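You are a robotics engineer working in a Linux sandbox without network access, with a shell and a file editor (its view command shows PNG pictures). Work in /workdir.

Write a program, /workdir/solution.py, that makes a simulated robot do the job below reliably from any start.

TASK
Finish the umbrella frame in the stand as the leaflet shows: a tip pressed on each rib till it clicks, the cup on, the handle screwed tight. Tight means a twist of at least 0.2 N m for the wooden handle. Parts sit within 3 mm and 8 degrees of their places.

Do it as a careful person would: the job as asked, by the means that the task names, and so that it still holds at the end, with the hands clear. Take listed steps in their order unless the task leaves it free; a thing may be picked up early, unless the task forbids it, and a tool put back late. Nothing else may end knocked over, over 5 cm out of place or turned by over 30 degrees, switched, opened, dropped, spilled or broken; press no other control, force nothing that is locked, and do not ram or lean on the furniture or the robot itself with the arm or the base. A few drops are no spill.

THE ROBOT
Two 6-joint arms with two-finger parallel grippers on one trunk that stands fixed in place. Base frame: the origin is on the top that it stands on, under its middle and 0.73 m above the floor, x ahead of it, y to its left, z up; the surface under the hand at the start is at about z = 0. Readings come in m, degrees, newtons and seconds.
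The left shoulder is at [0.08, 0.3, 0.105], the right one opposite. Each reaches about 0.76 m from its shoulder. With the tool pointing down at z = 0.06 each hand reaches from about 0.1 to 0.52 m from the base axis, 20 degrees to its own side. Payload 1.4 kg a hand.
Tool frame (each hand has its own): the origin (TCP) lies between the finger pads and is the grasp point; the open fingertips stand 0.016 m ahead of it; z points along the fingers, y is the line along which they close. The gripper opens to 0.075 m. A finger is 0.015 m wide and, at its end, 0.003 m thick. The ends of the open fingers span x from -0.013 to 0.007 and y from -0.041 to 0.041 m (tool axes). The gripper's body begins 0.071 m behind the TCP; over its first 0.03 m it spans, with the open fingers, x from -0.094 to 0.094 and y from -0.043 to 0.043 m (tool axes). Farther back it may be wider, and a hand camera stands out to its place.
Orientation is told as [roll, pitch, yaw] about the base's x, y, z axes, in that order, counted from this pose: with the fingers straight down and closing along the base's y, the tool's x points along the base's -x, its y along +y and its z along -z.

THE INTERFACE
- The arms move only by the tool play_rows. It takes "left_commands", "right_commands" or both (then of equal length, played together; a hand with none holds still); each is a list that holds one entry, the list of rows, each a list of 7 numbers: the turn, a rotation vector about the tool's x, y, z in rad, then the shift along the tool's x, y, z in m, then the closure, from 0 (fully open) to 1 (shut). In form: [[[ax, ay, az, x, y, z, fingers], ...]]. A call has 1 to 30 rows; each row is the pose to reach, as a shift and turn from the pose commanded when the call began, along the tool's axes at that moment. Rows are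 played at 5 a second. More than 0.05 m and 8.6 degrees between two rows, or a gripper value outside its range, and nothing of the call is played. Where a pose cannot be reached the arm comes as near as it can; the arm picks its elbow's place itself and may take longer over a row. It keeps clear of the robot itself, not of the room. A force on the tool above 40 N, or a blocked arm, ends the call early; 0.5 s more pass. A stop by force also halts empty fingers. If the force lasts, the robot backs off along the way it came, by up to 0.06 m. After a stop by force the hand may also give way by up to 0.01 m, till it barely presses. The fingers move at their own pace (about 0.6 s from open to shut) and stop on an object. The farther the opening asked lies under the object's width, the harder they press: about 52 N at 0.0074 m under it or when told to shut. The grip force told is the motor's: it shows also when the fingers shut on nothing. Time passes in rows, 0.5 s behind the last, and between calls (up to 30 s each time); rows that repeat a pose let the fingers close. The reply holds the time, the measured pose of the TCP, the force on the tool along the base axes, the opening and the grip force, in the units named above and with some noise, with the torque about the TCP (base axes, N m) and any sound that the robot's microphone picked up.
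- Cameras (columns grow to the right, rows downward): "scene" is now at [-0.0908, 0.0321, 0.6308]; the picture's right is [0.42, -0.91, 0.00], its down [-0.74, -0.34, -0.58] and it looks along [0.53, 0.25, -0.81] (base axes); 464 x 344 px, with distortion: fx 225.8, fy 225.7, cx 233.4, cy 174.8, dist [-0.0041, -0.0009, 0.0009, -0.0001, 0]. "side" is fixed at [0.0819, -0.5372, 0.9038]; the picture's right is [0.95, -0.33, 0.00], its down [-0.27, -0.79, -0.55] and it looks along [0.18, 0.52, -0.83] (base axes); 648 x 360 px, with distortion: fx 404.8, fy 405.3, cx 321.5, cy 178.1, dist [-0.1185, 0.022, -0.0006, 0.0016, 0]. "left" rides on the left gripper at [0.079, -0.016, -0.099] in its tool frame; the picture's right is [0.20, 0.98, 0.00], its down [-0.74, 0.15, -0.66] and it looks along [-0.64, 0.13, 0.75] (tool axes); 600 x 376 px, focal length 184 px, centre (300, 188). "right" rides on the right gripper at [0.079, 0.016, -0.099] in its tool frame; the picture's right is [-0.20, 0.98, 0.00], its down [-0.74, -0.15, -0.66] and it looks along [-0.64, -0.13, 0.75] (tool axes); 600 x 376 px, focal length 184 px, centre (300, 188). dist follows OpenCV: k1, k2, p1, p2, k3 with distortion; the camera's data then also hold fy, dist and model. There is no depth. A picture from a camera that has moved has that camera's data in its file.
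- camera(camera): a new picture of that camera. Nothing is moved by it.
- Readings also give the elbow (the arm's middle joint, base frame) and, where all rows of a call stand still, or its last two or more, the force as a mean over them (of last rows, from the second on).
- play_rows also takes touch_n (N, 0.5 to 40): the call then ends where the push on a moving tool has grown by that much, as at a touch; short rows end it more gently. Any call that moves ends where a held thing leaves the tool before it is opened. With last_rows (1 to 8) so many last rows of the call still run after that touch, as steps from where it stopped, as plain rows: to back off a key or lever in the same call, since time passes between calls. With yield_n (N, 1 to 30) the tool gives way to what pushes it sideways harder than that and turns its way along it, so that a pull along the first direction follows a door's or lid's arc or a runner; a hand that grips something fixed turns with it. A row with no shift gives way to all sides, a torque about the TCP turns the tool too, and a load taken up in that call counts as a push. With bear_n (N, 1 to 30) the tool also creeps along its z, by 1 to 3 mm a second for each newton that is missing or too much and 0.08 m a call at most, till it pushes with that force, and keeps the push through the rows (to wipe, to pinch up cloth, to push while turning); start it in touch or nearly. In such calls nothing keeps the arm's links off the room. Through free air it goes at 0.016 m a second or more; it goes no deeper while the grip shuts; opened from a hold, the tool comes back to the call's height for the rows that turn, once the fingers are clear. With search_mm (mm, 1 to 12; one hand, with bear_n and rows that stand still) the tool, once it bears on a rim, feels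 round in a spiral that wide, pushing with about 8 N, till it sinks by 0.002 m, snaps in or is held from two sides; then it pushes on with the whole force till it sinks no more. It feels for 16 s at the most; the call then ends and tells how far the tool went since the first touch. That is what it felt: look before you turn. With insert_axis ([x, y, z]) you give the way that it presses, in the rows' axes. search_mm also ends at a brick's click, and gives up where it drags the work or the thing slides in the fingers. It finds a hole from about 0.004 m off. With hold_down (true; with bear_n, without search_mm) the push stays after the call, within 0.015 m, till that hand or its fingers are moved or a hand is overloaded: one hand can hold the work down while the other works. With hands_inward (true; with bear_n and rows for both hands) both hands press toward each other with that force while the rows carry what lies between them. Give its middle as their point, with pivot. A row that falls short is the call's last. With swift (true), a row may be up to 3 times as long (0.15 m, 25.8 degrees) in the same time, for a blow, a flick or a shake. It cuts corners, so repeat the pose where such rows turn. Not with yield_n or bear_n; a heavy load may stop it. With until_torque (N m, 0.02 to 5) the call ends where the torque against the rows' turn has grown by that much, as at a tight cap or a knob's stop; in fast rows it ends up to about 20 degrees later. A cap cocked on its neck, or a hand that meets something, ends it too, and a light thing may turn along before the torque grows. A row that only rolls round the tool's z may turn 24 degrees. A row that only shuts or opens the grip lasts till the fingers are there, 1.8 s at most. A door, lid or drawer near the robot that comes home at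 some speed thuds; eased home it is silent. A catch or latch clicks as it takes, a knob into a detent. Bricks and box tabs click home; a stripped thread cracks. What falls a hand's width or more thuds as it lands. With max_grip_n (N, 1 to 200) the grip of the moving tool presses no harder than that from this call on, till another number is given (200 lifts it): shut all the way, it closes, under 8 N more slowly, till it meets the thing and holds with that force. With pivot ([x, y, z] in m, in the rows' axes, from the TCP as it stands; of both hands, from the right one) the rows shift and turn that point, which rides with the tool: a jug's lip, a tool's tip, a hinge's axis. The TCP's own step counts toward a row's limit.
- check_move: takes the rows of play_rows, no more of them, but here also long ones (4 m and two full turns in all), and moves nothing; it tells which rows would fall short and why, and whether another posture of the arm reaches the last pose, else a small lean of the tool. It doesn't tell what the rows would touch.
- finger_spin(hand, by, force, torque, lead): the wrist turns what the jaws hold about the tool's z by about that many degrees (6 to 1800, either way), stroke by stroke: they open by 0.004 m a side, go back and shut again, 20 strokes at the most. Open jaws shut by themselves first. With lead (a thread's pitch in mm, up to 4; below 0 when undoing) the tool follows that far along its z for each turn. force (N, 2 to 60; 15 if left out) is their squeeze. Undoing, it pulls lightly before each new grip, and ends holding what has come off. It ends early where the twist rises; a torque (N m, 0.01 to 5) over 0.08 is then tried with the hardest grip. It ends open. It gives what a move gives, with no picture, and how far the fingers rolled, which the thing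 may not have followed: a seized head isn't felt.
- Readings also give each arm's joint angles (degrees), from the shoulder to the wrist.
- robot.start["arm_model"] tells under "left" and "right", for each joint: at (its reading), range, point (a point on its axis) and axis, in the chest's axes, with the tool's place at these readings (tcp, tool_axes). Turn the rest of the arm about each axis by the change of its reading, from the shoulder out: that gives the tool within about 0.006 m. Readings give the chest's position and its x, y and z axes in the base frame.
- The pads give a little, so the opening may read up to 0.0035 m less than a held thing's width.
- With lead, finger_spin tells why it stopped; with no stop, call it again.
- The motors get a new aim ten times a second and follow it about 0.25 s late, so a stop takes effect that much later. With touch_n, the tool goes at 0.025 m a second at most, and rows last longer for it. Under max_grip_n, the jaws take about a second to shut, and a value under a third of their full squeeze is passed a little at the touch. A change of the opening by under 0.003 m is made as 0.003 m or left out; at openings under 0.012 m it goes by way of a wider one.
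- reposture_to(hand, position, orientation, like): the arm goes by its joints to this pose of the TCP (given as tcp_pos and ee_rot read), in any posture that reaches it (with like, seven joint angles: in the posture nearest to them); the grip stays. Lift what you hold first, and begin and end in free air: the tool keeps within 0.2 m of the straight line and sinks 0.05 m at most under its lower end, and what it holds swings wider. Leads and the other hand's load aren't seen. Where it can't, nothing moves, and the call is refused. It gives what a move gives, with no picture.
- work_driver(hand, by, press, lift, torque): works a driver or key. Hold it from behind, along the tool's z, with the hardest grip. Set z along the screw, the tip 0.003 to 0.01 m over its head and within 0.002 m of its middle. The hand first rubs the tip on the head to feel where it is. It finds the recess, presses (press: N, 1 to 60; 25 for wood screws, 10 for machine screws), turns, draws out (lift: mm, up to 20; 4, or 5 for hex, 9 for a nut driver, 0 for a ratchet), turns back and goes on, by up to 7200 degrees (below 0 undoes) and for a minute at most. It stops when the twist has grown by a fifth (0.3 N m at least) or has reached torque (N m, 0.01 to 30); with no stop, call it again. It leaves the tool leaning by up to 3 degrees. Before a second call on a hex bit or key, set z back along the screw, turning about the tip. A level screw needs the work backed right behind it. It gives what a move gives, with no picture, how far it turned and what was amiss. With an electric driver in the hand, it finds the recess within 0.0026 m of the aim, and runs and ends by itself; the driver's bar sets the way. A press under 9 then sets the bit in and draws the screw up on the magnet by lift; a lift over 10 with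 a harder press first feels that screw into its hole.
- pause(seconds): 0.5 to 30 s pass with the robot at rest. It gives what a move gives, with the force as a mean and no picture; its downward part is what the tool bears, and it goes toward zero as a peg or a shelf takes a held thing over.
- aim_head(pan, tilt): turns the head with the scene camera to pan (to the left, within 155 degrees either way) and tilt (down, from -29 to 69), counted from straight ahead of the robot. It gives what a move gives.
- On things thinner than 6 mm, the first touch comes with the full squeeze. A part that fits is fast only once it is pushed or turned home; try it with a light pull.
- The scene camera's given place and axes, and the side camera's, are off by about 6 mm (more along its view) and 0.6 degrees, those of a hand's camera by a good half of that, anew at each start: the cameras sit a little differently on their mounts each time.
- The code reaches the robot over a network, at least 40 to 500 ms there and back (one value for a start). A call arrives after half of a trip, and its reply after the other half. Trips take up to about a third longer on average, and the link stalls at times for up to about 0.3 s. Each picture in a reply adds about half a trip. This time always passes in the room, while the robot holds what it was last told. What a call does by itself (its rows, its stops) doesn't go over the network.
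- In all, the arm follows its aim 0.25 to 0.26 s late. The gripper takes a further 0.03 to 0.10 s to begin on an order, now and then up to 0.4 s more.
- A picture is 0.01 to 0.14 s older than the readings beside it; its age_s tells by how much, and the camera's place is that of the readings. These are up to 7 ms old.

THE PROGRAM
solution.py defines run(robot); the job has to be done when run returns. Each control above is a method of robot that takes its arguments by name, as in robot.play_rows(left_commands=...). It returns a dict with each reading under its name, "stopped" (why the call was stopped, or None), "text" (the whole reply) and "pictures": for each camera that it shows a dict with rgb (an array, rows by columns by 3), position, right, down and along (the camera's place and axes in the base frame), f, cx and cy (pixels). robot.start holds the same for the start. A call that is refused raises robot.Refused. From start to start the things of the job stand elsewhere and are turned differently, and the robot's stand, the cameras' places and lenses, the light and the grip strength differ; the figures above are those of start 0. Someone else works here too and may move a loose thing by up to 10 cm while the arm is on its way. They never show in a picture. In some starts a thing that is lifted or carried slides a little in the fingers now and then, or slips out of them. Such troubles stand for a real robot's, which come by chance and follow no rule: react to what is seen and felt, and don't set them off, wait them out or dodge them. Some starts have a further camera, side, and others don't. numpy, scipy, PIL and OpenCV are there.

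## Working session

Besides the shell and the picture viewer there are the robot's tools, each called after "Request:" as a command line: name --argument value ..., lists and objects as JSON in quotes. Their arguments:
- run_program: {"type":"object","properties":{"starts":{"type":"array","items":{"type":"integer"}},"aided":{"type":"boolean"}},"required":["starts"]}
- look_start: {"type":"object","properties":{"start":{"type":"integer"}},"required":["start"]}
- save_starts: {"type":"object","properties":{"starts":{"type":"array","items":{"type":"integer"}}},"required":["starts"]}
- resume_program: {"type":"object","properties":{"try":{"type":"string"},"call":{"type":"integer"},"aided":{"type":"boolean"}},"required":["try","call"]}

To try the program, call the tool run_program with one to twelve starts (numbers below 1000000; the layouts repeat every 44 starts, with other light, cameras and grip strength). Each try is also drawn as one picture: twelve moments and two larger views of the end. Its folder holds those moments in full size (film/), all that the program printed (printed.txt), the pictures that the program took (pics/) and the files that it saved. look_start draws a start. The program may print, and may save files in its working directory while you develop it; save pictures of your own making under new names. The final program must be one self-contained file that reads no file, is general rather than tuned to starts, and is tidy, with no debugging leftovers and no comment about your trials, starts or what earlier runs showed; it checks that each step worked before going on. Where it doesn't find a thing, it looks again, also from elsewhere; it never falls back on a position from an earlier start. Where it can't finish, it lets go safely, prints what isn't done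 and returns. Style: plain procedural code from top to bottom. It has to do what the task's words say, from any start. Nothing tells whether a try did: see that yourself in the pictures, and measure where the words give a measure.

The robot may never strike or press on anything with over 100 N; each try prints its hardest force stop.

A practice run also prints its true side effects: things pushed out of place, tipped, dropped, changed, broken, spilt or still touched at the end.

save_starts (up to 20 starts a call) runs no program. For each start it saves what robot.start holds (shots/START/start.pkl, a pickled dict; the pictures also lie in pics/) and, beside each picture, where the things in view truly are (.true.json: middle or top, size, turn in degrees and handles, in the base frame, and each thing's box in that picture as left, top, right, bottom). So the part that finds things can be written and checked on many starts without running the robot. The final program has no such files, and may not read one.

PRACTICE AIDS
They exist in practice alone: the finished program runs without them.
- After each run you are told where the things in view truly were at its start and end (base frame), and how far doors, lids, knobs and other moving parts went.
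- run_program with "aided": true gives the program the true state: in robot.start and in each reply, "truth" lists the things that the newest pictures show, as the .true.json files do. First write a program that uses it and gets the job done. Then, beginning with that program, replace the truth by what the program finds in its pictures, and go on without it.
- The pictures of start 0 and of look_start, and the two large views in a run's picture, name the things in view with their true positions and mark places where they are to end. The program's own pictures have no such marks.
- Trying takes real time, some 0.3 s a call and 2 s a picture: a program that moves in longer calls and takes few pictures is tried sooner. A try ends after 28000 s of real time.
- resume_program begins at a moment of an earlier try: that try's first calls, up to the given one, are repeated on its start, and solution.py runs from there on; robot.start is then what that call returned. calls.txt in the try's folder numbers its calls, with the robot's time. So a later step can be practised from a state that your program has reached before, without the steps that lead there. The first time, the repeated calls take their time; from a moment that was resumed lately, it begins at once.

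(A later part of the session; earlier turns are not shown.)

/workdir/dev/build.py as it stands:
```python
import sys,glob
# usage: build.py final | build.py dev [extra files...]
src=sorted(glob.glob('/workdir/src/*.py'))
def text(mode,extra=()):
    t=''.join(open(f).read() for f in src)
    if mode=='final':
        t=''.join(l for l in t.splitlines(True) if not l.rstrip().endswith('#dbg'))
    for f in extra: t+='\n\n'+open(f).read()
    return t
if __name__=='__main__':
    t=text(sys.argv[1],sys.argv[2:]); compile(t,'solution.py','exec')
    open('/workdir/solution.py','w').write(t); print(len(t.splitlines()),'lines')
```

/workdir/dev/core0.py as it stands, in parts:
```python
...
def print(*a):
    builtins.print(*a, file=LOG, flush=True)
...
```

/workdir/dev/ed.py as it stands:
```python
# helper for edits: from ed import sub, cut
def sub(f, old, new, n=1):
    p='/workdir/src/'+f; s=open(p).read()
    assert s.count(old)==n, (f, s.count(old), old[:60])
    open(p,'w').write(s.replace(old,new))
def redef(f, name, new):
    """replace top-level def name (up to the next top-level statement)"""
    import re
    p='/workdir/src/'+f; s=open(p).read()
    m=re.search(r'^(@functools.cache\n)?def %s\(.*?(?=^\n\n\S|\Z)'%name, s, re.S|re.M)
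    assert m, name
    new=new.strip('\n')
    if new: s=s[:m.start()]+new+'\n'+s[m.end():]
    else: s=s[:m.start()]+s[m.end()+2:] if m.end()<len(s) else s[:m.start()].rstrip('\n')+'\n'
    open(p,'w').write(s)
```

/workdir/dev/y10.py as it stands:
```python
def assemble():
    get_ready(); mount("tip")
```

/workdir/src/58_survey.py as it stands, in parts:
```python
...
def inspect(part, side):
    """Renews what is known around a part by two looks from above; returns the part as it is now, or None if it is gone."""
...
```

```bash
cd /workdir; cat src/65_pick.py; cat src/45_look.py; cat src/58_survey.py
```

```text
# ---------------------------------------------------------------- picking up and setting down

def still_held(side):
    """Whether the fingers hold anything; if not, the part counts as lost."""
    if ARM[side]["held"] and LINK["reply"][side + "_grip_width"] < 0.003:
        log("   LOST", side, mm(tool(side)[0]))  #dbg
        ARM[side]["held"], WORLD["lost"] = None, tool(side)[0]
        calibrate(side)
    return ARM[side]["held"] is not None


def look_again(side, part, reach, level=None):
    """A part's place across the line of sight, or on a known level, as the hand that is to take it sees it; None if it isn't there."""
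    view = look(side)
    axes = turn_onto(UP, middle_of(part) - view["p"])
    across = level_grid((-reach, -reach), (reach * 1.01, reach * 1.01), 0.001).reshape(-1, 3) @ axes.T
    found, scores = track([view], [part], across, (0.002, 0.002, 0.02, 0.1))
    sight, clear = unit(grip_point(found) - view["p"]), scores[0] > 0.08 and shows(view, found) > 0.2
    beyond = sight @ (grip_point(found) - grip_point(part)) if level is None or sight[2] > -0.5 else (grip_point(found)[2] - level) / sight[2]
    found["base"] = found["base"] - beyond * sight
    log("      again", show(found), np.round(scores, 2), "moved", mm(grip_point(found) - grip_point(part)))  #dbg
    return found if clear else None


def touch_down(side, height):
    """Lowers the tool to where it should touch, and on in steps that outweigh the joints' friction till it rests; then eases the push."""
    step, push = 0.002 + 0.03 * norm(tool(side)[0] - arm_base(side)) ** 2, 0.0
    for down in (max(tool(side)[0][2] - height, 0.0) + 0.004, step, step, step):
        before = tool(side)[0][2]
        if not creep(side, -UP * down):
            return False
        sunk = before - tool(side)[0][2]
        push += down - sunk
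        log("      touch", mm(down), mm(sunk), LINK["reply"][side + "_wrist_force"])  #dbg
        if sunk < 0.25 * down or tool(side)[0][2] < height - 0.012:
            break
    return creep(side, UP * 0.85 * max(push, 0.001))


def come_down(side, p, R, back, floor=None):
    """Lowers the tool onto a place; where it is to touch the table with its origin at a floor height, that corrects the arm's offsets."""
    if not (slide(side, p + back * 0.024, R) and settle(side, p + back * 0.012, R, 0.001, 4, back)):
        return False
    if floor is None or back[2] < 1:
        if not creep(side, p - tool(side)[0]):
            return False
    if floor is not None:
        if not touch_down(side, p[2]):
            return False
        log("      come down", True, mm(tool(side)[0] - [*p[:2], floor]), LINK["reply"][side + "_wrist_force"])  #dbg
        if tool(side)[0][2] - floor < 0.008:
            ARM[side]["cal"][8] -= tool(side)[0][2] - floor
    return True


def close_on(pick):
    """Brings the fingers round a part, checks by a picture that it is between the pads, and shuts them; returns what they hold.
    A hold that is well off the planned one serves only to lay the part elsewhere."""
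    side, R, offset = pick["side"], pick["R"], pick["p"] - grip_point(pick["part"])
    floor = pick["p"][2] if pick["touches"] else None
    level = grip_point(pick["part"])[2] if pick["touches"] or on_ring(pick["part"]) else None
    for view in filter(None, [look_at_stand(side)]) if on_ring(pick["part"]) else ():
        learn_from(view)
    part, drift = look_again(side, pick["part"], 0.01), np.zeros(3)
    for allowed in (0.0025, 0.003, 0.0075):
        aim = part and grip_point(part) + offset - drift
        part = part and come_down(side, aim, R, pick["back"], floor) and look_again(side, part, 0.006, level)
        if not part:
            break
        miss, drift = (tool(side)[0] - offset - grip_point(part)) @ R, 0.8 * (tool(side)[0] - aim) * [1, 1, 0]
        log("      between: miss", mm(miss))  #dbg
        off = max(math.hypot(miss[0], miss[2]), abs(miss[1])) / (1 if part["kind"] == "tip" else 1.5)
        if off < allowed:
            pick["rough"] |= off > 0.0045
            held = dict(squared(in_tool(part, *tool(side))), trust=0.3 if is_standing(part) else 0.2)
            return held if grip(side, 0.0, max_grip_n=20 if part["kind"] == "cup" else 200) > 0.004 else None
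        slide(side, tool(side)[0] + pick["back"] * 0.018, R)
    return None


def turned(held, turn):
    """A part turned about where it is gripped."""
    axis = rot(turn) @ held["axis"]
    return dict(held, axis=axis, base=grip_point(held) - axis * SHAPES[held["kind"]]["grip"][0])


def centred(held):
    return dict(held, base=held["base"] - JAW * grip_point(held))


def squared(held):
    """A part as the shut pads set it: in their middle and square to them, or for a tip on its round end only a little more so."""
    skew = math.asin(held["axis"][1])
    if abs(skew) > 64 * DEG:
        return held
    return centred(turned(held, unit(np.cross(JAW, held["axis"])) * skew * (0.3 if held["kind"] == "tip" else 0.9)))


def reach_for(pick):
    """Brings the open hand over a part, if it can go on down from there; tells whether it arrived."""
    log("PICK", show(pick["part"]), pick["side"], "merit %.2f direct %.2f" % (pick["merit"], direct_merit(pick)), "skew", pick["skew"], "lean", round(lean_of(in_tool(pick["part"], pick["p"], pick["R"])) / DEG), "open", mm(pick["opening"]), "back", pick["back"][2] == 1)  #dbg
    start, low = (joints_for(pick["side"], pick["p"] + pick["back"] * far, pick["R"]) for far in (APPROACH, 0))
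    arrived = travel(pick["side"], start, pick["opening"], [low])
    if not arrived:
        WORLD["failed"].append(pick)
    return arrived


def pick_up(pick):
    """Takes the part under the hand and lifts it; tells whether the hand then holds it."""
    side, arm = pick["side"], ARM[pick["side"]]
    arm["held"], arm["picked"] = close_on(pick), pick
    if arm["held"]:
        WORLD["parts"] = [part for part in WORLD["parts"] if part is not pick["part"]]
    elif arm["opening"] == 0:
        grip(side, pick["opening"])
    p, R = tool(side)
    if p[2] < pick["p"][2] + 0.01:
        slide(side, p + UP * 0.014, R)
    slide(side, pick["p"] + pick["back"] * APPROACH, R)
    calibrate(side)
    if not still_held(side):
        WORLD["failed"].append(pick)
    return still_held(side)


def set_down(side):
    """Lays the held part on a free spot of the table, or else where it came from, and lets go; tells whether the hand is then empty."""
    arm, pick = ARM[side], ARM[side]["picked"]
    for _, p, R in set_downs(side, arm["held"], pick["R"])[:8] + [(0.0, pick["p"], pick["R"])]:
        log("   SET DOWN", side, mm(p))  #dbg
        if travel(side, joints_for(side, p + UP * APPROACH, R), then=[joints_for(side, p, R)]) and still_held(side):
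            slide(side, p + UP * 0.012, R)
            touch_down(side, p[2])
            if still_held(side):
                WORLD["parts"].append(dict(in_world(arm["held"], p, R), score=0.7))
                arm["held"] = None
                grip(side, min(WIDEST, LINK["reply"][side + "_grip_width"] + 0.012))
                slide(side, p + UP * APPROACH, R)
        if not still_held(side):
            return True
    return False


def nudge(part):
    """Pushes a part that the fingers can't get round a little way into the open; tells whether that was done."""
    for push in pushes(part):
        side, R, first, last, back = (push[key] for key in ("side", "R", "first", "last", "back"))
        log("NUDGE", show(part), side, round(push["merit"], 2), mm(last - first), back)  #dbg
        if travel(side, joints_for(side, first + back * APPROACH, R), 0.0, [joints_for(side, p, R) for p in (first, last)]):
            come_down(side, first - UP * 0.002, R, back, first[2] - 0.002)
            if norm(tool(side)[0] - first) < 0.012 and slide(side, last, R, step=0.005):
                part["base"] = part["base"] + 0.8 * (last - first)
            slide(side, first + UP * 0.002, R)
            slide(side, first + back * APPROACH, R)
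            calibrate(side)
            return True
    return False


# ---------------------------------------------------------------- taking pictures

def picture_from(camera):
    """A new view, with the arms as they stood for it."""
    reply = LINK["robot"].camera(camera=camera)
    note("picture " + camera, reply)  #dbg
    view = dict(make_view(reply["pictures"][camera]), camera=camera)
    view["arms"] = np.vstack([arm_balls(side, joints_now(side), 0.0)[FINGER_BALLS:] for side in SIGN])
    view["hands"] = {side: (*tool(side), LINK["reply"][side + "_grip_width"]) for side in SIGN}
    view["n"] = len(DBG["log"]) - 1; DBG["log"][-1].update(arms=view["arms"], hands=view["hands"])  #dbg
    return view


def find_mount(side):
    """Measures where a hand's camera sits, against its own fingers."""
    view, (p, R) = picture_from(side), read_pose(side)
    nominal = dict(view, p=R.T @ (view["p"] - p), R=R.T @ view["R"])
    fitted, score = fit_to_fingers(nominal, side)
    log("mount", side, mm(fitted["p"]), round(score, 2))  #dbg
    if ARM[side]["mount"] is None or score > ARM[side]["mount"][2]:
        ARM[side].update(mount=(fitted["p"], fitted["R"], score), lens={key: view[key] for key in ("f", "c", "dist", "size")})
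    return score > 0.42


def place_view(view, side, q):
    p, R = true_pose(side, q)
    view.update(p=p + R @ ARM[side]["mount"][0], R=R @ ARM[side]["mount"][1], side=side, q=q, tool=(p, R))
    DBG["log"][view["n"]].update(view=(view["p"], view["R"]), tool=(p, R), q=q)  #dbg
    return view


def look(side):
    """A picture from a hand, placed by the arm's joints."""
    return place_view(picture_from(side), side, joints_now(side))


def view_from(side, q, other_q):
    """The view, without its picture, that a hand's camera would have with both arms at these joint values."""
    joints, widths = {side: q, OTHER[side]: other_q}, {side: WIDEST, OTHER[side]: LINK["reply"][OTHER[side] + "_grip_width"]}
    p, R = true_pose(side, q)
    return dict(ARM[side]["lens"], p=p + R @ ARM[side]["mount"][0], R=R @ ARM[side]["mount"][1],
                arms=np.vstack([arm_balls(each, joints[each], 0.0)[FINGER_BALLS:] for each in SIGN]),
                hands={each: (*true_pose(each, joints[each]), widths[each]) for each in SIGN})


def by_stand(view):
    """A hand's view, placed by the stand in it; None where the stand isn't made out."""
    side, known = view["side"], len(ARM[view["side"]]["seen"])
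    fitted, score = fit_to_stand(view, WORLD["stand"], (0.012, 0.06) if known == 0 else (0.005, 0.025) if known < 4 else (0.003, 0.012))
    R = fitted["R"] @ ARM[side]["mount"][1].T
    fitted["tool"] = (fitted["p"] - R @ ARM[side]["mount"][0], R)
    log("locate", side, round(score, 2), mm(fitted["tool"][0] - view["tool"][0]), np.round(np.degrees(rotvec(fitted["R"] @ view["R"].T)), 1))  #dbg
    DBG["log"][view["n"]].update(view=(fitted["p"], fitted["R"]), tool=fitted["tool"], score=score)  #dbg
    return fitted if score > 0.22 else None


def look_at_stand(side):
    return by_stand(look(side))


def follow_stand(views):
    """Moves the stand's model where the hands' views show that it has slid or turned; tells whether it had."""
    turns = np.radians(np.arange(-25, 25.1, 0.5))
    scores, places = np.zeros(len(turns)), []
    for view in views:
        p, R = true_pose(view["side"], view["q"])
        back, eye, directions = rotvec(R @ view["tool"][1].T)[2], view["p"] - WORLD["stand"], edge_directions(view)
        circled = [dict(view, p=rz(back - turn) @ eye, R=rz(back - turn) @ view["R"]) for turn in turns]
        edges = [normals(each, stand_sites(each["p"])) for each in circled]
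        scores += [(sample(directions, uv) * doubled(n))[inside(view, uv)].sum() / len(uv) for uv, n in edges]
        places.append(p - rz(back) @ (view["tool"][0] - WORLD["stand"]))
    scores = cv2.GaussianBlur(scores[None], (0, 0), 3.5)[0]
    if scores.max() - np.median(scores) < 0.04:
        return False
    turn, shift = turns[scores.argmax()], (np.mean(places, 0) - WORLD["stand"]) * [1, 1, 0]
    DBG["follow"] = (turn / DEG, shift, scores)  #dbg
    if max(abs(turn) / (3.8 * DEG), norm(shift) / 0.008) * len(views) < 1:
        return False
    log("   STAND", round(turn / DEG, 1), mm(shift))  #dbg
    WORLD.update(stand=WORLD["stand"] + shift, turn=WORLD["turn"] + turn)
    return True


def look_from_both(side):
    """Pictures from a hand and from the other, placed by the stand wherever that now is."""
    for _ in range(3):
        views = look_at_stand(side), look_at_stand(OTHER[side])
        if not follow_stand([view for view in views if view]):
            break
    return views


# ---------------------------------------------------------------- keeping track of things

def update_parts(views, low, high, close):
    """Puts what the views show within a rectangle of the table in place of what was known there; distant views only cast doubt."""
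    def in_sight(part):
        within = (low < middle_of(part)[:2]).all() and (middle_of(part)[:2] < high).all()
        return within and any(visible(view, part_balls(part)[:, :3] + UP * 0.005).mean() > 0.7 for view in views)

    for kind in COUNT if views else ():
        loose = COUNT[kind] - (len(WORLD["tipped"]) if kind == "tip" else kind in WORLD["on stud"])
        loose -= sum(arm["held"] is not None and arm["held"]["kind"] == kind for arm in ARM.values())
        found = [refine(views, poses) if close else poses[0] for poses in find_parts(views, kind, low, high, loose)] if loose else []
        found = [part for part in found if part["score"] > 0.45 * math.sqrt(sum(norm(middle_of(part) - spot) < 0.02 for spot in WORLD["refuted"]))]
        unseen = [part for part in WORLD["parts"] if part["kind"] == kind and all(norm(middle_of(part) - middle_of(new)) > 0.015 for new in found)]
        found += [dict(part, score=part["score"] * (0.5 if in_sight(part) else 1)) for part in unseen if not (close and in_sight(part))]
        WORLD["parts"] = [part for part in WORLD["parts"] if part["kind"] != kind] + sorted(found, key=lambda part: -part["score"])[:loose]


def survey(views, beyond=0.0):
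    """Finds the boards and the loose parts on the table in front of the robot, the parts also this far beyond its sides."""
    low, high = np.array([-0.05, -0.55]), np.array([WORLD["wall"], 0.6])
    WORLD["boards"] = find_boards(views, low, high, 0.003, [(size, np.radians(np.arange(-90, 90, 2)), None) for size in BOARD_SIZES])
    update_parts(views, low - (beyond / 3, beyond), high + (0, beyond), close=False)
    for b in WORLD["boards"]: log("board", mm(b["centre"]), round(b["yaw"] / DEG), round(b["score"], 2))  #dbg
    for p in WORLD["parts"]: log("  part", show(p))  #dbg


def overview(pan=0, tilt=55):
    """A picture from the head, placed by the stand."""
    take(LINK["robot"].aim_head(pan=pan, tilt=tilt))
    view = picture_from("scene")
    fitted, score = fit_to_stand(view, WORLD["stand"], (0.007, 0.011))
    return fitted if score > 0.15 else view


def tip_on_ring(views):
    """The tip that at least two of these views show lying on the stand's ring, or None."""
    spots = RING[:, :3] + WORLD["stand"] + UP * 0.008
    seed = spots[np.argmax(sum(visible(view, spots + UP * 0.003) * seen_as(view, "tip", spots) for view in views))]
    poses = [dict(kind="tip", axis=axis, base=seed - axis * SHAPES["tip"]["height"] / 2) for axis in LYING[:20]]
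    part = track(views, poses, level_grid((-0.01, -0.01), (0.0101, 0.0101), 0.001).reshape(-1, 3), (0.005, 0.0005, 0.02, 0.3))[0]
    log("   on ring", show(part), [round(covers(view, part), 2) for view in views])  #dbg
    return dict(part, score=0.7) if sum(covers(view, part) > 0.6 for view in views) > 1 else None


def inspect_ring():
    """Renews what is known of the stand's ring by three looks from above; returns the tip that has fallen onto it, or None."""
    views = [fit_to_stand(view, WORLD["stand"], (0.005, 0.02))[0] for view in views_of(WORLD["stand"] + UP * RING_TOP, 3)]
    tip = tip_on_ring(views) if views else None
    WORLD["parts"] = [part for part in WORLD["parts"] if not on_ring(part)] + [tip] * bool(tip)
    return tip


def check_stand():
    """Finds the stand anew, which a hand that worked next to it may have shifted."""
    views = views_of(WORLD["stand"] + UP * RING_TOP, 2)
    for _ in range(3):
        placed = list(filter(None, map(by_stand, views)))
        if not (placed and follow_stand(placed)):
            break


def inspect(part, side):
    """Renews what is known around a part by two looks from above; returns the part as it is now, or None if it is gone."""
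    spot = middle_of(part)
    views = views_of(spot, 2, side)
    if not views:
        part["score"] *= 0.5
        return part
    WORLD["parts"] = [other for other in WORLD["parts"] if other is not part]
    for i, board in enumerate(WORLD["boards"]):
        if (np.abs((spot - board["centre"]) @ rz(board["yaw"]))[:2] - np.array(board["size"]) / 2).max() < 0.04:
            tried = (board["size"], board["yaw"] + np.radians(np.arange(-5, 5.1, 1)), board)
            WORLD["boards"][i] = find_boards(views, board["centre"][:2] - 0.14, board["centre"][:2] + 0.14, 0.0015, [tried])[0]
            log("   board moved", mm(WORLD["boards"][i]["centre"] - board["centre"]), round((WORLD["boards"][i]["yaw"] - board["yaw"]) / DEG))  #dbg
    update_parts(views, spot[:2] - 0.075, spot[:2] + 0.075, close=True)
    near = [other for other in WORLD["parts"] if other["kind"] == part["kind"] and norm(middle_of(other) - spot) < 0.03]
    if not near:
        WORLD["refuted"].append(spot)
        WORLD["lost"] = spot
    return min(near, key=lambda other: norm(middle_of(other) - spot), default=None)


def views_of(spot, count, favoured=None):
    """Pictures of a spot on the table from above and from directions well apart, by whichever hand gets a good look."""
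    def cost(option):
        return option[0] + sum(0.5 * max(0.0, 0.65 - angle_between(option[3], spot - view["p"])) for view in views)

    room, options, views = obstacles(), [], []
    for side, turn, lean, height, short in itertools.product(SIGN, np.arange(-7, 9) * math.pi / 8, (-0.7, -0.4, -0.1, 0.2, 0.5, 0.8),
                                                             (0.07, 0.12, 0.17, 0.24), (-0.08, -0.03, 0.02, 0.08, 0.16, 0.24)):
        yaw = yaw_of(spot - arm_base(side)) + turn
        q = joints_for(side, spot - short * heading(yaw) + UP * height, tool_axes(yaw, lean))
        if comfort(side, q, WIDEST, room) > 0.4 and clearance(side, q, WIDEST, room) > 0.016:
            view = view_from(side, q, PARKED)
            sight = spot - view["p"]
            if angle_between(sight, view["R"][:, 2]) < 42 * DEG:
                hidden = 1 - visible(view, spot + UP * 0.005 + 0.012 * np.array(LYING[:20:4])).mean()
                awkward = 0.05 * (side != favoured) + 0.015 * turn ** 2 + 0.03 * RANDOM.random()
                off_centre = 0.3 * max(0.0, angle_between(sight, view["R"][:, 2]) - 30 * DEG)
                options.append((norm(sight) ** 2 / max(-sight[2], 0.02) + 0.4 * hidden + off_centre + awkward, side, q, sight))
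    for _ in range(count + 4):
        if options and len(views) < count:
            _, side, q, _ = min(options, key=cost)
            options = [option for option in options if option[1] != side or norm(option[2] - q) > 0.35]
            if norm((tool(OTHER[side])[0] - spot)[:2]) < 0.2:
                park(OTHER[side])
            if travel(side, q, WIDEST):
                views.append(look(side))
    return views


def search(kind, near=None):
    """Looks for a part that isn't where it was: near a spot, from the head, on the ring, and last with the hands all over the table."""
    def found():
        return any(part["kind"] == kind and part["score"] > 0.2 for part in WORLD["parts"])

    log("SEARCH", kind, near)  #dbg
    views = [] if near is None else views_of(near * [1, 1, 0], 2)
    for side in SIGN:
        park(side)
    survey([overview()] + views, beyond=0.15)
    if kind == "tip" and not found():
        inspect_ring()
    spots = [WORLD["stand"] + (x, y, 0) for x, y in ((0, 0.09), (0, -0.09), (0.17, 0.12), (0.1, -0.2))]
    spots += [np.array([x, y, 0.0]) for x, y in ((0.13, 0.14), (0.13, -0.14), (0.2, 0.36), (0.2, -0.36), (0.45, 0.38), (0.42, -0.38))]
    for spot in spots:
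        if not found():
            update_parts(views_of(spot, 1), spot[:2] - 0.2, spot[:2] + 0.2, close=False)
    if not found() and WORLD["refuted"]:
        WORLD["refuted"].clear()
        return search(kind)
    return found()


def get_ready():
    """Finds the stand, the room and the parts, and calibrates both arms; tells whether that worked."""
    for side in SIGN:
        raise_arm(side)
    for pan, tilt in ((0, 55), (12, 50), (-12, 60), (0, 40)):
        take(LINK["robot"].aim_head(pan=pan, tilt=tilt))
        scene = picture_from("scene")
        WORLD["stand"], score = find_stand(scene)
        log("stand", mm(WORLD["stand"]), score, truth("frame stand", WORLD["stand"]))  #dbg
        if score > 0.15:
            break
    else:
        return False
    WORLD["wall"] = find_wall(scene) - 0.005
    WORLD["leaflet"] = find_leaflet([scene], WORLD["stand"] + (0.13, -0.05, 0), 0.12, 0.005)[0]
    views = []
    for side in SIGN:
        views += calibrate_arm(side)
        park(side)
    if min(len(arm["seen"]) for arm in ARM.values()) < 2:
        return False
    views = recentre(views)
    scene = overview()
    WORLD["wall"] = find_wall(scene) - 0.005
    WORLD["leaflet"] = find_leaflet([scene], WORLD["leaflet"][0], 0.03, 0.002)[0]
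    survey([scene] + views)
    return True
```

```bash
cd /workdir/dev; for s in 40 84 128 172 216 260; do echo "--- $s"; P="PICK|===|LOST|SEARCH|SET DOWN|NUDGE|STOP|STAND|Error" W=170 ./sm2 059 $s; done; cat mk10.sh
```

```text
--- 40
[54] NUDGE tip [468. 3. 5.] yaw 13 s0.53 f0.43 err [-4.6 -1.5 0.1] 86 right -0.82 [ 0.4 20. 0. ] [0. 0. 1.]
[81] NUDGE tip [472. 16. 5.] yaw 23 s0.69 f0.45 err [-3.5 -1.2 0. ] 85 left 0.86 [ 9.2 -59.3 0. ] [0. 0. 1.]
[106] PICK tip [479. -26. 5.] yaw 0 s0.70 f0.55 err [-1.3 0.2 0.2] 86 right m0.16 d0.00 skew 90 lean -15 open 36.6 back True
[122] SET DOWN right [191.4 33.7 17.4]
[140] PICK tip [194. 34. 5.] yaw -117 s0.74 f0.46 err [-1.1 -2.2 0.2] 85 left m1.10 d1.10 skew 0 lean 82 open 31.6 back True
[173] STOP stopped in row 6 (left hand): the arm was blocked; the commanded pose is now the measured one []
[178] STOP stopped in row 24 (left hand): the arm was blocked; the commanded pose is now the measured one []
[184] === MOUNTED tip 0
--- 84
[56] NUDGE tip [469. 3. 5.] yaw 14 s0.72 f0.30 err [-4.8 -1.2 0.1] 86 left -0.85 [-10. -17.3 0. ] [0. 0. 1.]
[86] NUDGE tip [470. -6. 5.] yaw 10 s0.75 f0.39 err [-5. 0.1 0. ] 85 right -0.5 [ -4.7 -59.8 0. ] [0. 0. 1.]
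[116] PICK tip [457. -74. 5.] yaw -36 s0.97 f0.35 err [-3.8 1.1 0. ] 85 right m0.12 d0.12 skew 13 lean 87 open 17.9 back False
[152] STOP stopped in row 7 (right hand): the arm was blocked; the commanded pose is now the measured one []
[158] === MOUNTED tip 7
--- 128
[56] NUDGE tip [469. 3. 5.] yaw 16 s0.66 f0.30 err [-5. -1.3 0. ] 86 right -0.76 [ 9.7 17.5 0. ] [0. 0. 1.]
[85] NUDGE tip [470. 8. 5.] yaw 8 s0.67 f0.31 err [-4.9 -0.2 0.1] 85 left 0.07 [ 2.8 -19.8 0. ] [0. 0. 1.]
[115] NUDGE tip [469. 0. 19.] yaw -14 s0.75 f0.29 err [-4.6 3.8 13.9] 85 left -0.05 [ -4.9 -19.4 0. ] [0.1428 0.6179 0.7732]
[143] NUDGE tip [464. -17. 5.] yaw -30 s0.78 f0.30 err [-2.8 1.6 0.1] 86 right 0.4 [30.4 51.7 0. ] [0. 0. 1.]
[168] PICK tip [487. 27. 5.] yaw -14 s0.74 f0.39 err [-2.6 -0.7 0.1] 85 left m0.30 d0.00 skew 90 lean -25 open 34.6 back True
[183] SET DOWN left [252.1 377.7 17. ]
[197] PICK tip [250. 375. 5.] yaw 8 s0.75 f0.34 err [-4.1 1. 0. ] 85 left m1.10 d1.10 skew 0 lean 82 open 31.6 back True
[231] STOP stopped in row 8 (left hand): the arm was blocked; the commanded pose is now the measured one []
[234] STAND 2.0 [ 0.3 0.6 -0. ]
[238] STOP stopped in row 27 (left hand): the arm was blocked; the commanded pose is now the measured one []
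[241] STAND 3.0 [ 1.3 1.9 -0. ]
[280] === MOUNTED tip 2
--- 172
[56] NUDGE tip [471. 4. 5.] yaw 16 s0.72 f0.38 err [-2.7 -0.1 0.1] 86 right -0.81 [-0.4 20. 0. ] [0. 0. 1.]
[81] NUDGE tip [466. 20. 5.] yaw 60 s0.64 f0.37 err [-3.9 -0.3 0.1] 85 left 0.24 [ -4.9 -19.4 0. ] [0. 0. 1.]
[108] PICK tip [463. 12. 17.] yaw 63 tilt 109 s0.62 f0.27 err [-4. 2.9 12.3] 85 right m0.03 d0.00 skew 13 lean 149 open 36.4 back False
[161] NUDGE tip [463. 11. 5.] yaw 65 s0.69 f0.34 err [-4.3 1.3 0. ] 85 right -2.11 [ -3.1 -19.8 0. ] [0. 0. 1.]
[164] STOP stopped in row 15 (right hand): the force on the tool passed its limit at 40 N (the readings are from after the stop); the commanded pose is now the measured o
[181] PICK tip [463. 11. 14.] yaw 63 s0.66 f0.30 err [-4. 2. 8.9] 85 right m0.01 d0.00 skew 13 lean 124 open 32.5 back False
[234] NUDGE tip [467. 6. 5.] yaw 113 s0.60 f0.36 err [-5.6 2.1 0.1] 85 left -0.52 [ -2.3 -19.9 0. ] [0. 0. 1.]
[264] NUDGE tip [465. -8. 5.] yaw 129 s0.77 f0.40 err [-6.8 0.1 0.1] 85 right -0.54 [ 1.8 19.9 0. ] [0. 0. 1.]
[293] PICK tip [470. 2. 14.] yaw 121 s0.69 f0.32 err [-5.8 1.5 8.9] 85 right m0.07 d0.00 skew -27 lean -101 open 19.7 back False
[304] SET DOWN right [ 222.3 -111.3 12.7]
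[319] PICK tip [ 228. -120. 5.] yaw -60 s0.76 f0.48 err [-5.1 1.2 0.1] 85 right m1.10 d1.10 skew 0 lean 82 open 31.6 back True
[353] STOP stopped in row 7 (right hand): the arm was blocked; the commanded pose is now the measured one []
[359] === MOUNTED tip 7
--- 216
[54] NUDGE tip [470. 4. 5.] yaw 13 s0.53 f0.36 err [-4.5 -1.1 0. ] 86 right -0.83 [ 0.4 20. 0. ] [0. 0. 1.]
[84] NUDGE tip [473. 19. 5.] yaw 23 s0.69 f0.33 err [-4.1 1. 0. ] 85 left -0.85 [ -2.2 -19.9 0. ] [0. 0. 1.]
[114] PICK tip [480. -12. 5.] yaw 5 s0.70 f0.45 err [-3.1 -1.4 0.2] 86 right m0.10 d0.00 skew 90 lean -15 open 34.6 back True
[128] SET DOWN right [219.4 71.5 17.5]
[149] PICK tip [200. 78. 5.] yaw -20 s0.56 f0.33 err [-1.9 3.6 0.2] 85 right m1.03 d1.03 skew 0 lean 92 open 31.6 back True
[186] === MOUNTED tip 7
--- 260
[56] NUDGE tip [469. 5. 5.] yaw 14 s0.64 f0.40 err [-4.7 0.7 0.1] 86 right -0.91 [ 5.4 19.3 0. ] [0. 0. 1.]
[83] NUDGE tip [471. 14. 5.] yaw 21 s0.71 f0.38 err [-4.4 -0.5 -0. ] 85 left 0.01 [ 7. -59.6 0. ] [0. 0. 1.]
[112] NUDGE tip [471. -43. 5.] yaw -22 s0.74 f0.40 err [-3.2 0.6 0. ] 85 right 1.99 [-22.6 -55.6 0. ] [0. 0. 1.]
[129] PICK tip [443. -82. 5.] yaw -50 s0.78 f0.40 err [-3.6 1.2 0. ] 86 right m0.31 d0.22 skew -13 lean -52 open 34.5 back True
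[170] === MOUNTED tip 4
cd /workdir; python3 dev/build.py dev dev/y10.py; python3 - <<'P'
s=open('/workdir/solution.py').read()
old='        parts = [part for part in WORLD["parts"] if part["kind"] == kind]\n'
assert s.count(old)==1
s=s.replace(old,old+'        parts = [min(parts, key=lambda p: norm(middle_of(p) - WORLD.get("focus", WORLD["stand"] + (0.085, 0, 0))) + is_standing(p))]; WORLD["focus"] = middle_of(parts[0])\n')
s=s.replace('                WORLD["parts"].append(dict(in_world(arm["held"], p, R), score=0.7))\n','                WORLD["parts"].append(dict(in_world(arm["held"], p, R), score=0.7)); WORLD["focus"] = p\n')
open('/workdir/solution.py','w').write(s)
P
```

```bash
cd /workdir; python3 - <<'P'
import sys
sys.path.insert(0,'/workdir/dev')
from ed import sub
import inspect
print(inspect.getsource(sub))
P
cat src/55_find.py | sed -n 1,244p
```

```text
def sub(f, old, new, n=1):
    p='/workdir/src/'+f; s=open(p).read()
    assert s.count(old)==n, (f, s.count(old), old[:60])
    open(p,'w').write(s.replace(old,new))



# ---------------------------------------------------------------- finding things

COUNT = {"tip": 8, "cup": 1, "handle": 1}
LYING = [math.cos(rise) * heading(yaw) + math.sin(rise) * UP for rise in np.radians([3, -22, 22, -55]) for yaw in np.arange(20) * math.pi / 10]
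STANDING = [UP] + [math.cos(0.42) * UP + math.sin(0.42) * heading(yaw) for yaw in np.arange(8) * math.pi / 4]


def ramp(x, low, high):
    return np.clip((x - low) / (high - low), 0, 1)


def level_grid(low, high, step, z=0.0):
    x, y = np.meshgrid(np.arange(low[0], high[0], step), np.arange(low[1], high[1], step), indexing="ij")
    return np.dstack([x, y, np.full(x.shape, z)])


def behind_fingers(eye, points, p, R, width):
    eye, sight = (eye - p) @ R, (points - eye) @ R
    hidden = np.zeros(len(points), bool)
    for side, (beyond, end) in itertools.product((-1, 1), ((0.0012, 0.017), (0.005, 0.014), (0.012, -0.016), (0.022, -0.045))):
        t = (side * (width / 2 + beyond) - eye[1]) / (sight[:, 1] + 1e-9)
        x, z = eye[0] + t * sight[:, 0], eye[2] + t * sight[:, 2]
        hidden |= (t > 0) & (t < 1) & (x < 0.0085) & (z < end) & (z > -0.075) & (x > z - 0.025)
    return hidden


def visible(view, points):
    """Which points are in the picture and not behind an arm, the frame or the leaflet."""
    eye, flat = view["p"], points.reshape(-1, 3)
    shaft = [(0, 0, z, 0.014) for z in np.arange(0.03, 0.15, 0.02)]
    balls = np.vstack([view["arms"], np.vstack([RING, shaft]) + np.r_[WORLD["stand"], 0], frame_balls(view.get("target"))])
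    balls = balls[np.linalg.norm(balls[:, :3] - eye, axis=1) > balls[:, 3] + 0.03].astype(np.float32)
    shown = inside(view, project(view, flat)) & ((flat - eye) @ view["R"][:, 2] > 0.02)
    sight, centres = (flat[shown] - eye).astype(np.float32), balls[:, :3] - eye.astype(np.float32)
    far = np.linalg.norm(sight, axis=1, keepdims=True)
    along = sight / far @ centres.T
    hidden = ((along > np.sqrt((centres ** 2).sum(1) - balls[:, 3] ** 2)) & (along < far)).any(1)
    for hand in view["hands"].values():
        hidden |= behind_fingers(eye, flat[shown], *hand)
    if "leaflet" in WORLD:
        planes = leaflet_solid()[:5]
        toward, outside = sight @ planes[:, :3].T, planes[:, :3] @ eye - planes[:, 3] - 0.004
        t = -outside / (toward + 1e-9)
        hidden |= np.where(toward < 0, t, 0).max(1) < np.where(toward > 0, t, 1).min(1).clip(max=1)
    shown[shown] = ~hidden
    return shown.reshape(points.shape[:-1])


def colours(view):
    """How much each pixel looks like each thing, going by its colour against the table's."""
    if "colours" not in view:
        grid = level_grid((0.0, -0.45), (0.6, 0.55), 0.012)
        logs = np.log(view["rgb"] + 6)
        below = sample(logs, project(view, grid))[visible(view, grid)]
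        if len(below) > 150:
            green = 2 * below[:, 1] - below[:, 0] - below[:, 2]
            WORLD["table"][view["camera"]] = np.median(below[np.abs(green - np.percentile(green, 75)) < 0.04], 0)
        logs = logs - WORLD["table"].get(view["camera"], np.log(np.float32([135, 149, 130])))
        red, blue, light = logs[..., 0] - logs[..., 1], logs[..., 2] - logs[..., 1], logs[..., 1]
        shade = 0.25 if view["camera"] in SIGN else 0.0  # a hand darkens the cup that it looks at
        view["colours"] = dict(
            table=ramp(np.hypot(red, blue), 0.1, 0.05), board=ramp(np.hypot(red - 0.33, blue + 0.23), 0.19, 0.11),
            cup=ramp(np.hypot(red + blue - 0.2, 0.65 * (red - blue + 0.045)), 0.15, 0.09) * ramp(light + shade, -0.4, -0.15),
            tip=ramp(red + 0.6 * blue, 0.33, 0.62),
            handle=ramp(red, 0.12, 0.2) * ramp(red, 0.75, 0.55) * ramp(light, -0.1, -0.35) * ramp(red + 1.3 * blue, 0.04, 0.13))
    return view["colours"]


def seen_as(view, kind, points):
    return sample(colours(view)[kind], project(view, points))


def find_wall(view):
    """How far ahead the table ends."""
    grid = level_grid(WORLD["stand"][:2] + 0.1, WORLD["stand"][:2] + (0.6, 0.35), 0.005)
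    shown = visible(view, grid)
    table = ((seen_as(view, "table", grid) - 0.4) * shown).sum(1)
    return float(grid[np.cumsum(table).argmax(), 0, 0])


def find_leaflet(views, near, reach, step):
    """The leaflet's front left corner and the way it leans, and how well its lower edges show there."""
    corners = level_grid(near[:2] - reach, near[:2] + reach, step).reshape(-1, 1, 3)
    best = (-1.0, None)
    for yaw in np.radians(np.arange(-16, 16.1, 1)):
        along, rising = leaflet_axes(yaw)
        edges = [(along * s, rising) for s in np.linspace(0.01, LEAFLET_WIDTH - 0.01, 14)]
        edges += [(along * s + rising * h, along * way) for h in (0.01, 0.03, 0.05) for s, way in ((0, 1), (LEAFLET_WIDTH, -1))]
        points, inward = np.array(edges).transpose(1, 0, 2)
        score = np.mean([sum(seen_as(view, "table", corners + points - d * inward) - seen_as(view, "table", corners + points + d * inward)
                             for d in (0.004, 0.01)).mean(1) for view in views], 0) / 2
        best = max(best, (float(score.max()), (corners[score.argmax(), 0], float(yaw))), key=lambda b: b[0])
    return best[1], best[0]


def find_boards(views, low, high, step, boards):
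    """Fits the boards (size, yaws to try, where it was last seen or None) to the wood that the views show."""
    grid = level_grid(low, high, step)
    wood, weight = np.zeros(grid.shape[:2], np.float32), np.full(grid.shape[:2], 0.3, np.float32)
    for view in views:
        shown = visible(view, grid[::2, ::2] + UP * 0.006).repeat(2, 0).repeat(2, 1)[:grid.shape[0], :grid.shape[1]]
        footprint = np.minimum(*(seen_as(view, "board", grid + UP * z) for z in (0.001, BOARD_TOP)))
        table = np.maximum(*(seen_as(view, "table", grid + UP * z) for z in (0.001, BOARD_TOP)))
        wood, weight = wood + shown * (footprint - table), weight + shown
    wood, found = (wood / weight).astype(np.float32), []
    for size, yaws, last in boards:
        half = int((math.hypot(*size) / 2 + 0.012) / step)
        around, best = level_grid((-half, -half), (half + 0.5, half + 0.5), 1)[..., :2] * step, (-1.0, None)
        for yaw in yaws:
            out = (np.abs(around @ rz(yaw)[:2, :2]) - np.array(size) / 2).max(2)
            kernel = (np.clip(-out / step, -0.5, 0.5) * np.where(out > 0, out < 0.012, 0.25 + 0.75 * (out > -0.012))).astype(np.float32)
            score = cv2.filter2D(wood, -1, kernel / np.abs(kernel).sum(), borderType=cv2.BORDER_CONSTANT)
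            if last:
                score = score - 60 * (((grid - last["centre"]) ** 2).sum(2) + (0.1 * (yaw - last["yaw"])) ** 2)
            centre = grid.reshape(-1, 3)[score.argmax()]
            best = max(best, (float(score.max()), dict(centre=centre, yaw=float(yaw), size=size, top=BOARD_TOP)), key=lambda b: b[0])
        found.append(dict(best[1], score=best[0]))
        wood[(np.abs((grid - best[1]["centre"]) @ rz(best[1]["yaw"]))[..., :2] < np.array(size) / 2).all(2)] = 0
    return found


def skin_balls(kind, axis):
    """Balls about a part's middle that fill what shows in its own colour; the cup's wall mirrors the table."""
    if kind != "cup":
        return part_balls(dict(kind=kind, base=-axis * SHAPES[kind]["height"] / 2, axis=axis))
    return np.array([(*(turn_onto(UP, axis) @ (0.0135 * heading(a) + UP * 0.0075)), 0.0055) for a in np.arange(12) * math.pi / 6])


def resting(kind, axis, middles):
    """The height of a part's middle where it rests with this axis on what is under it; one that lies level may lie right against an edge."""
    points = (skin(kind)[::2, ::4, :3].reshape(-1, 3) - UP * SHAPES[kind]["height"] / 2) @ turn_onto(UP, axis).T
    points = points[np.argsort(points[:, 2])]
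    points = points[np.unique(np.round(points[:, :2] / SHAPES[kind]["height"] * 4) @ [1, 100], return_index=True)[1]]
    return (support_under(middles[:, None] + points, -0.004 * (abs(axis[2]) < 0.1)) - points[:, 2]).max(1)


def match_part(views, images, kind, seed):
    """The poses near a seed in which a resting part's silhouette best covers its colour, the best first."""
    shape = SHAPES[kind]
    step = 0.0012 if kind == "tip" else 0.0022
    half, reach = int(shape["height"] * 0.5 / step + 8), 11
    half += 6 * (kind == "cup")
    middles = level_grid(seed[:2] - reach * step, seed[:2] + reach * step, step).reshape(-1, 3)
    uneven, upright = support_under(seed + 0.04 * np.array(LYING[:20])).any(), [UP] if support_under(seed) < FOOT_H else []
    axes = STANDING if kind == "cup" else upright + LYING[:None if uneven else 20]
    placed = [middles + np.outer(resting(kind, axis, middles), UP) for axis in axes]
    scores, weight = np.zeros((len(axes), len(middles))), 0.05
    for view, image in zip(views, images):
        u = unit(np.cross(seed - view["p"], view["R"][:, 1]))
        frame = np.array([u, unit(np.cross(seed - view["p"], u))])
        size = half + 3 * reach
        plane = level_grid((-size, -size), (size + 0.5, size + 0.5), 1)[..., :2] * step
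        shown = visible(view, (seed + plane @ frame)[::3, ::3]).repeat(3, 0).repeat(3, 1)[:2 * size + 1, :2 * size + 1]
        share = shown[size - half:size + half, size - half:size + half].mean()
        if share < 0.3:
            continue
        patch = sample(image, project(view, seed + plane @ frame))
        inner, trust = plane[3 * reach:-3 * reach, 3 * reach:-3 * reach], min(1.0, 0.25 / norm(seed - view["p"]))
        weight += trust * share
        for i, axis in enumerate(axes):
            balls = skin_balls(kind, axis)
            out = (np.linalg.norm(inner[:, :, None] - balls[:, :3] @ frame.T, axis=3) - balls[:, 3]).min(2)
            within, rim = ramp(out, step / 2, -step / 2), ramp(out, -step / 2, step / 2) * (out < 3.5 * step)
            response = cv2.filter2D(patch * shown, -1, within / within.sum()) - cv2.filter2D(patch, -1, rim / rim.sum())
            response = (response + cv2.dilate(response, np.ones((5, 5), np.uint8))) / 2
            scores[i] += trust * sample(response, ((placed[i] - seed) @ frame.T / step + size)[:, ::-1])
    poses = []
    for axis, points, score in zip(axes, placed, scores / weight):
        if 0.1 < abs(axis[2]) < 0.95:
            uphill = unit(axis * [1, 1, 0]) * shape["height"] / 2 * (-2 if kind == "cup" else np.sign(axis[2]))
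            score = score - (0.08 if kind == "tip" else 0.04) - 0.3 * (support_under(points + uphill, 0.002) <= support_under(points - uphill))
        score = score - 0.3 * np.abs(points[:, 2] - points[:, 2].min())
        poses.append(dict(kind=kind, base=points[score.argmax()] - axis * shape["height"] / 2, axis=axis, score=float(score.max())))
    return sorted(poses, key=lambda pose: -pose["score"])


def on_table(views, spot):
    """Whether the table or a board shows on both sides of a spot."""
    ring = spot * [1, 1, 0] + 0.045 * np.array(LYING[:20])
    shown = np.max([visible(view, ring) * np.maximum(seen_as(view, "table", ring), seen_as(view, "board", ring)) for view in views], 0)
    return np.minimum(shown[:10], shown[10:]).max() > 0.4


def erase(view, image, balls):
    for *centre, radius in balls:
        depth = (centre - view["p"]) @ view["R"][:, 2]
        if depth > 0.03:
            pixel = np.clip(project(view, np.array(centre)), -1e4, 1e4).round().astype(int)
            cv2.circle(image, tuple(pixel), int((radius + 0.003) * view["f"][0] / depth + 1.5), 0, -1)


def find_parts(views, kind, low, high, most):
    """The parts of one kind that the views show within a rectangle of the table, each as a list of likely poses."""
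    images = [colours(view)[kind].copy() for view in views]
    corner, (along, rising) = WORLD["leaflet"][0], leaflet_axes(WORLD["leaflet"][1])
    paper = [(*(corner + s * along + h * rising), 0.007) for s in np.linspace(0.005, LEAFLET_WIDTH - 0.005, 42) for h in np.arange(0.005, 0.08, 0.01)]
    for view, image in zip(views, images) if kind == "cup" else ():
        erase(view, image, paper)
    step, size = (0.003, 0.003) if kind == "tip" else (0.005, 0.008)
    grid = level_grid(low, high, step)
    grid[..., 2] = support_under(grid) + {"tip": 0.006, "cup": 0.016, "handle": 0.015}[kind]
    pixels = [project(view, grid) for view in views]
    shown = [visible(view, grid[::2, ::2]).repeat(2, 0).repeat(2, 1)[:grid.shape[0], :grid.shape[1]] for view in views]
    untried, matched, found = grid[..., 0] < WORLD["wall"] - 0.02, 0, []
    for _ in range(50):
        evidence = sum(s * sample(image, uv) for s, image, uv in zip(shown, images, pixels)) / (sum(shown) + 0.2)
        evidence = cv2.morphologyEx(evidence.astype(np.float32), cv2.MORPH_TOPHAT, np.ones((11, 11), np.uint8))
        evidence = cv2.GaussianBlur(evidence, (0, 0), size / step) * untried
        if evidence.max() < 0.12 or matched == most + 6:
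            break
        seed = grid.reshape(-1, 3)[evidence.argmax()]
        untried &= np.linalg.norm(grid - seed, axis=2) > 2.5 * size
        if not on_table(views, seed):
            continue
        poses, matched = match_part(views, images, kind, seed), matched + 1
        if poses[0]["score"] > {"tip": 0.15, "cup": 0.25, "handle": 0.25}[kind]:
            found.append(poses)
            for view, image in zip(views, images):
                erase(view, image, skin_balls(kind, poses[0]["axis"]) + np.r_[middle_of(poses[0]), 0])
    return sorted(found, key=lambda poses: -poses[0]["score"])[:most]


def refine(views, poses):
    """The better of a part's likeliest pose and the one that points the other way, once fitted to the close views that show it."""
    fits = []
    for part in (poses[0], next((pose for pose in poses if pose["axis"] @ poses[0]["axis"] < -0.8), poses[1])):
        tilt = 0.2 if 0.1 < abs(part["axis"][2]) < 0.95 else 0.02
        each = [fit_part([view], part, (0.005, 0.0005, tilt, 0.2), (4, 3, 2, 1.5, 1, 1)) for view in views]
        weights = np.array([scores[0] for _, scores in each]) ** 2 + 1e-6
        axis, middle = (weights @ [read(pose) for pose, _ in each] / weights.sum() for read in (lambda pose: pose["axis"], middle_of))
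        part = dict(part, axis=unit(axis), base=middle - unit(axis) * SHAPES[part["kind"]]["height"] / 2)
        fits.append((math.sqrt(weights.mean()) + part["score"], part))
        part["fit"] = math.sqrt(weights.mean())  #dbg
    log("      refine", poses[0]["kind"], [(round(p["score"], 2), round(s - p["score"], 2)) for s, p in fits])  #dbg
    return max(fits, key=lambda f: f[0])[1]


def shows(view, part):
    """How much of a part's colour a view shows where the part should be."""
    points = skin_balls(part["kind"], part["axis"])[:, :3] + middle_of(part)
    shown = visible(view, points)
    return float((seen_as(view, part["kind"], points) * shown).sum() / max(shown.sum(), 1))
```

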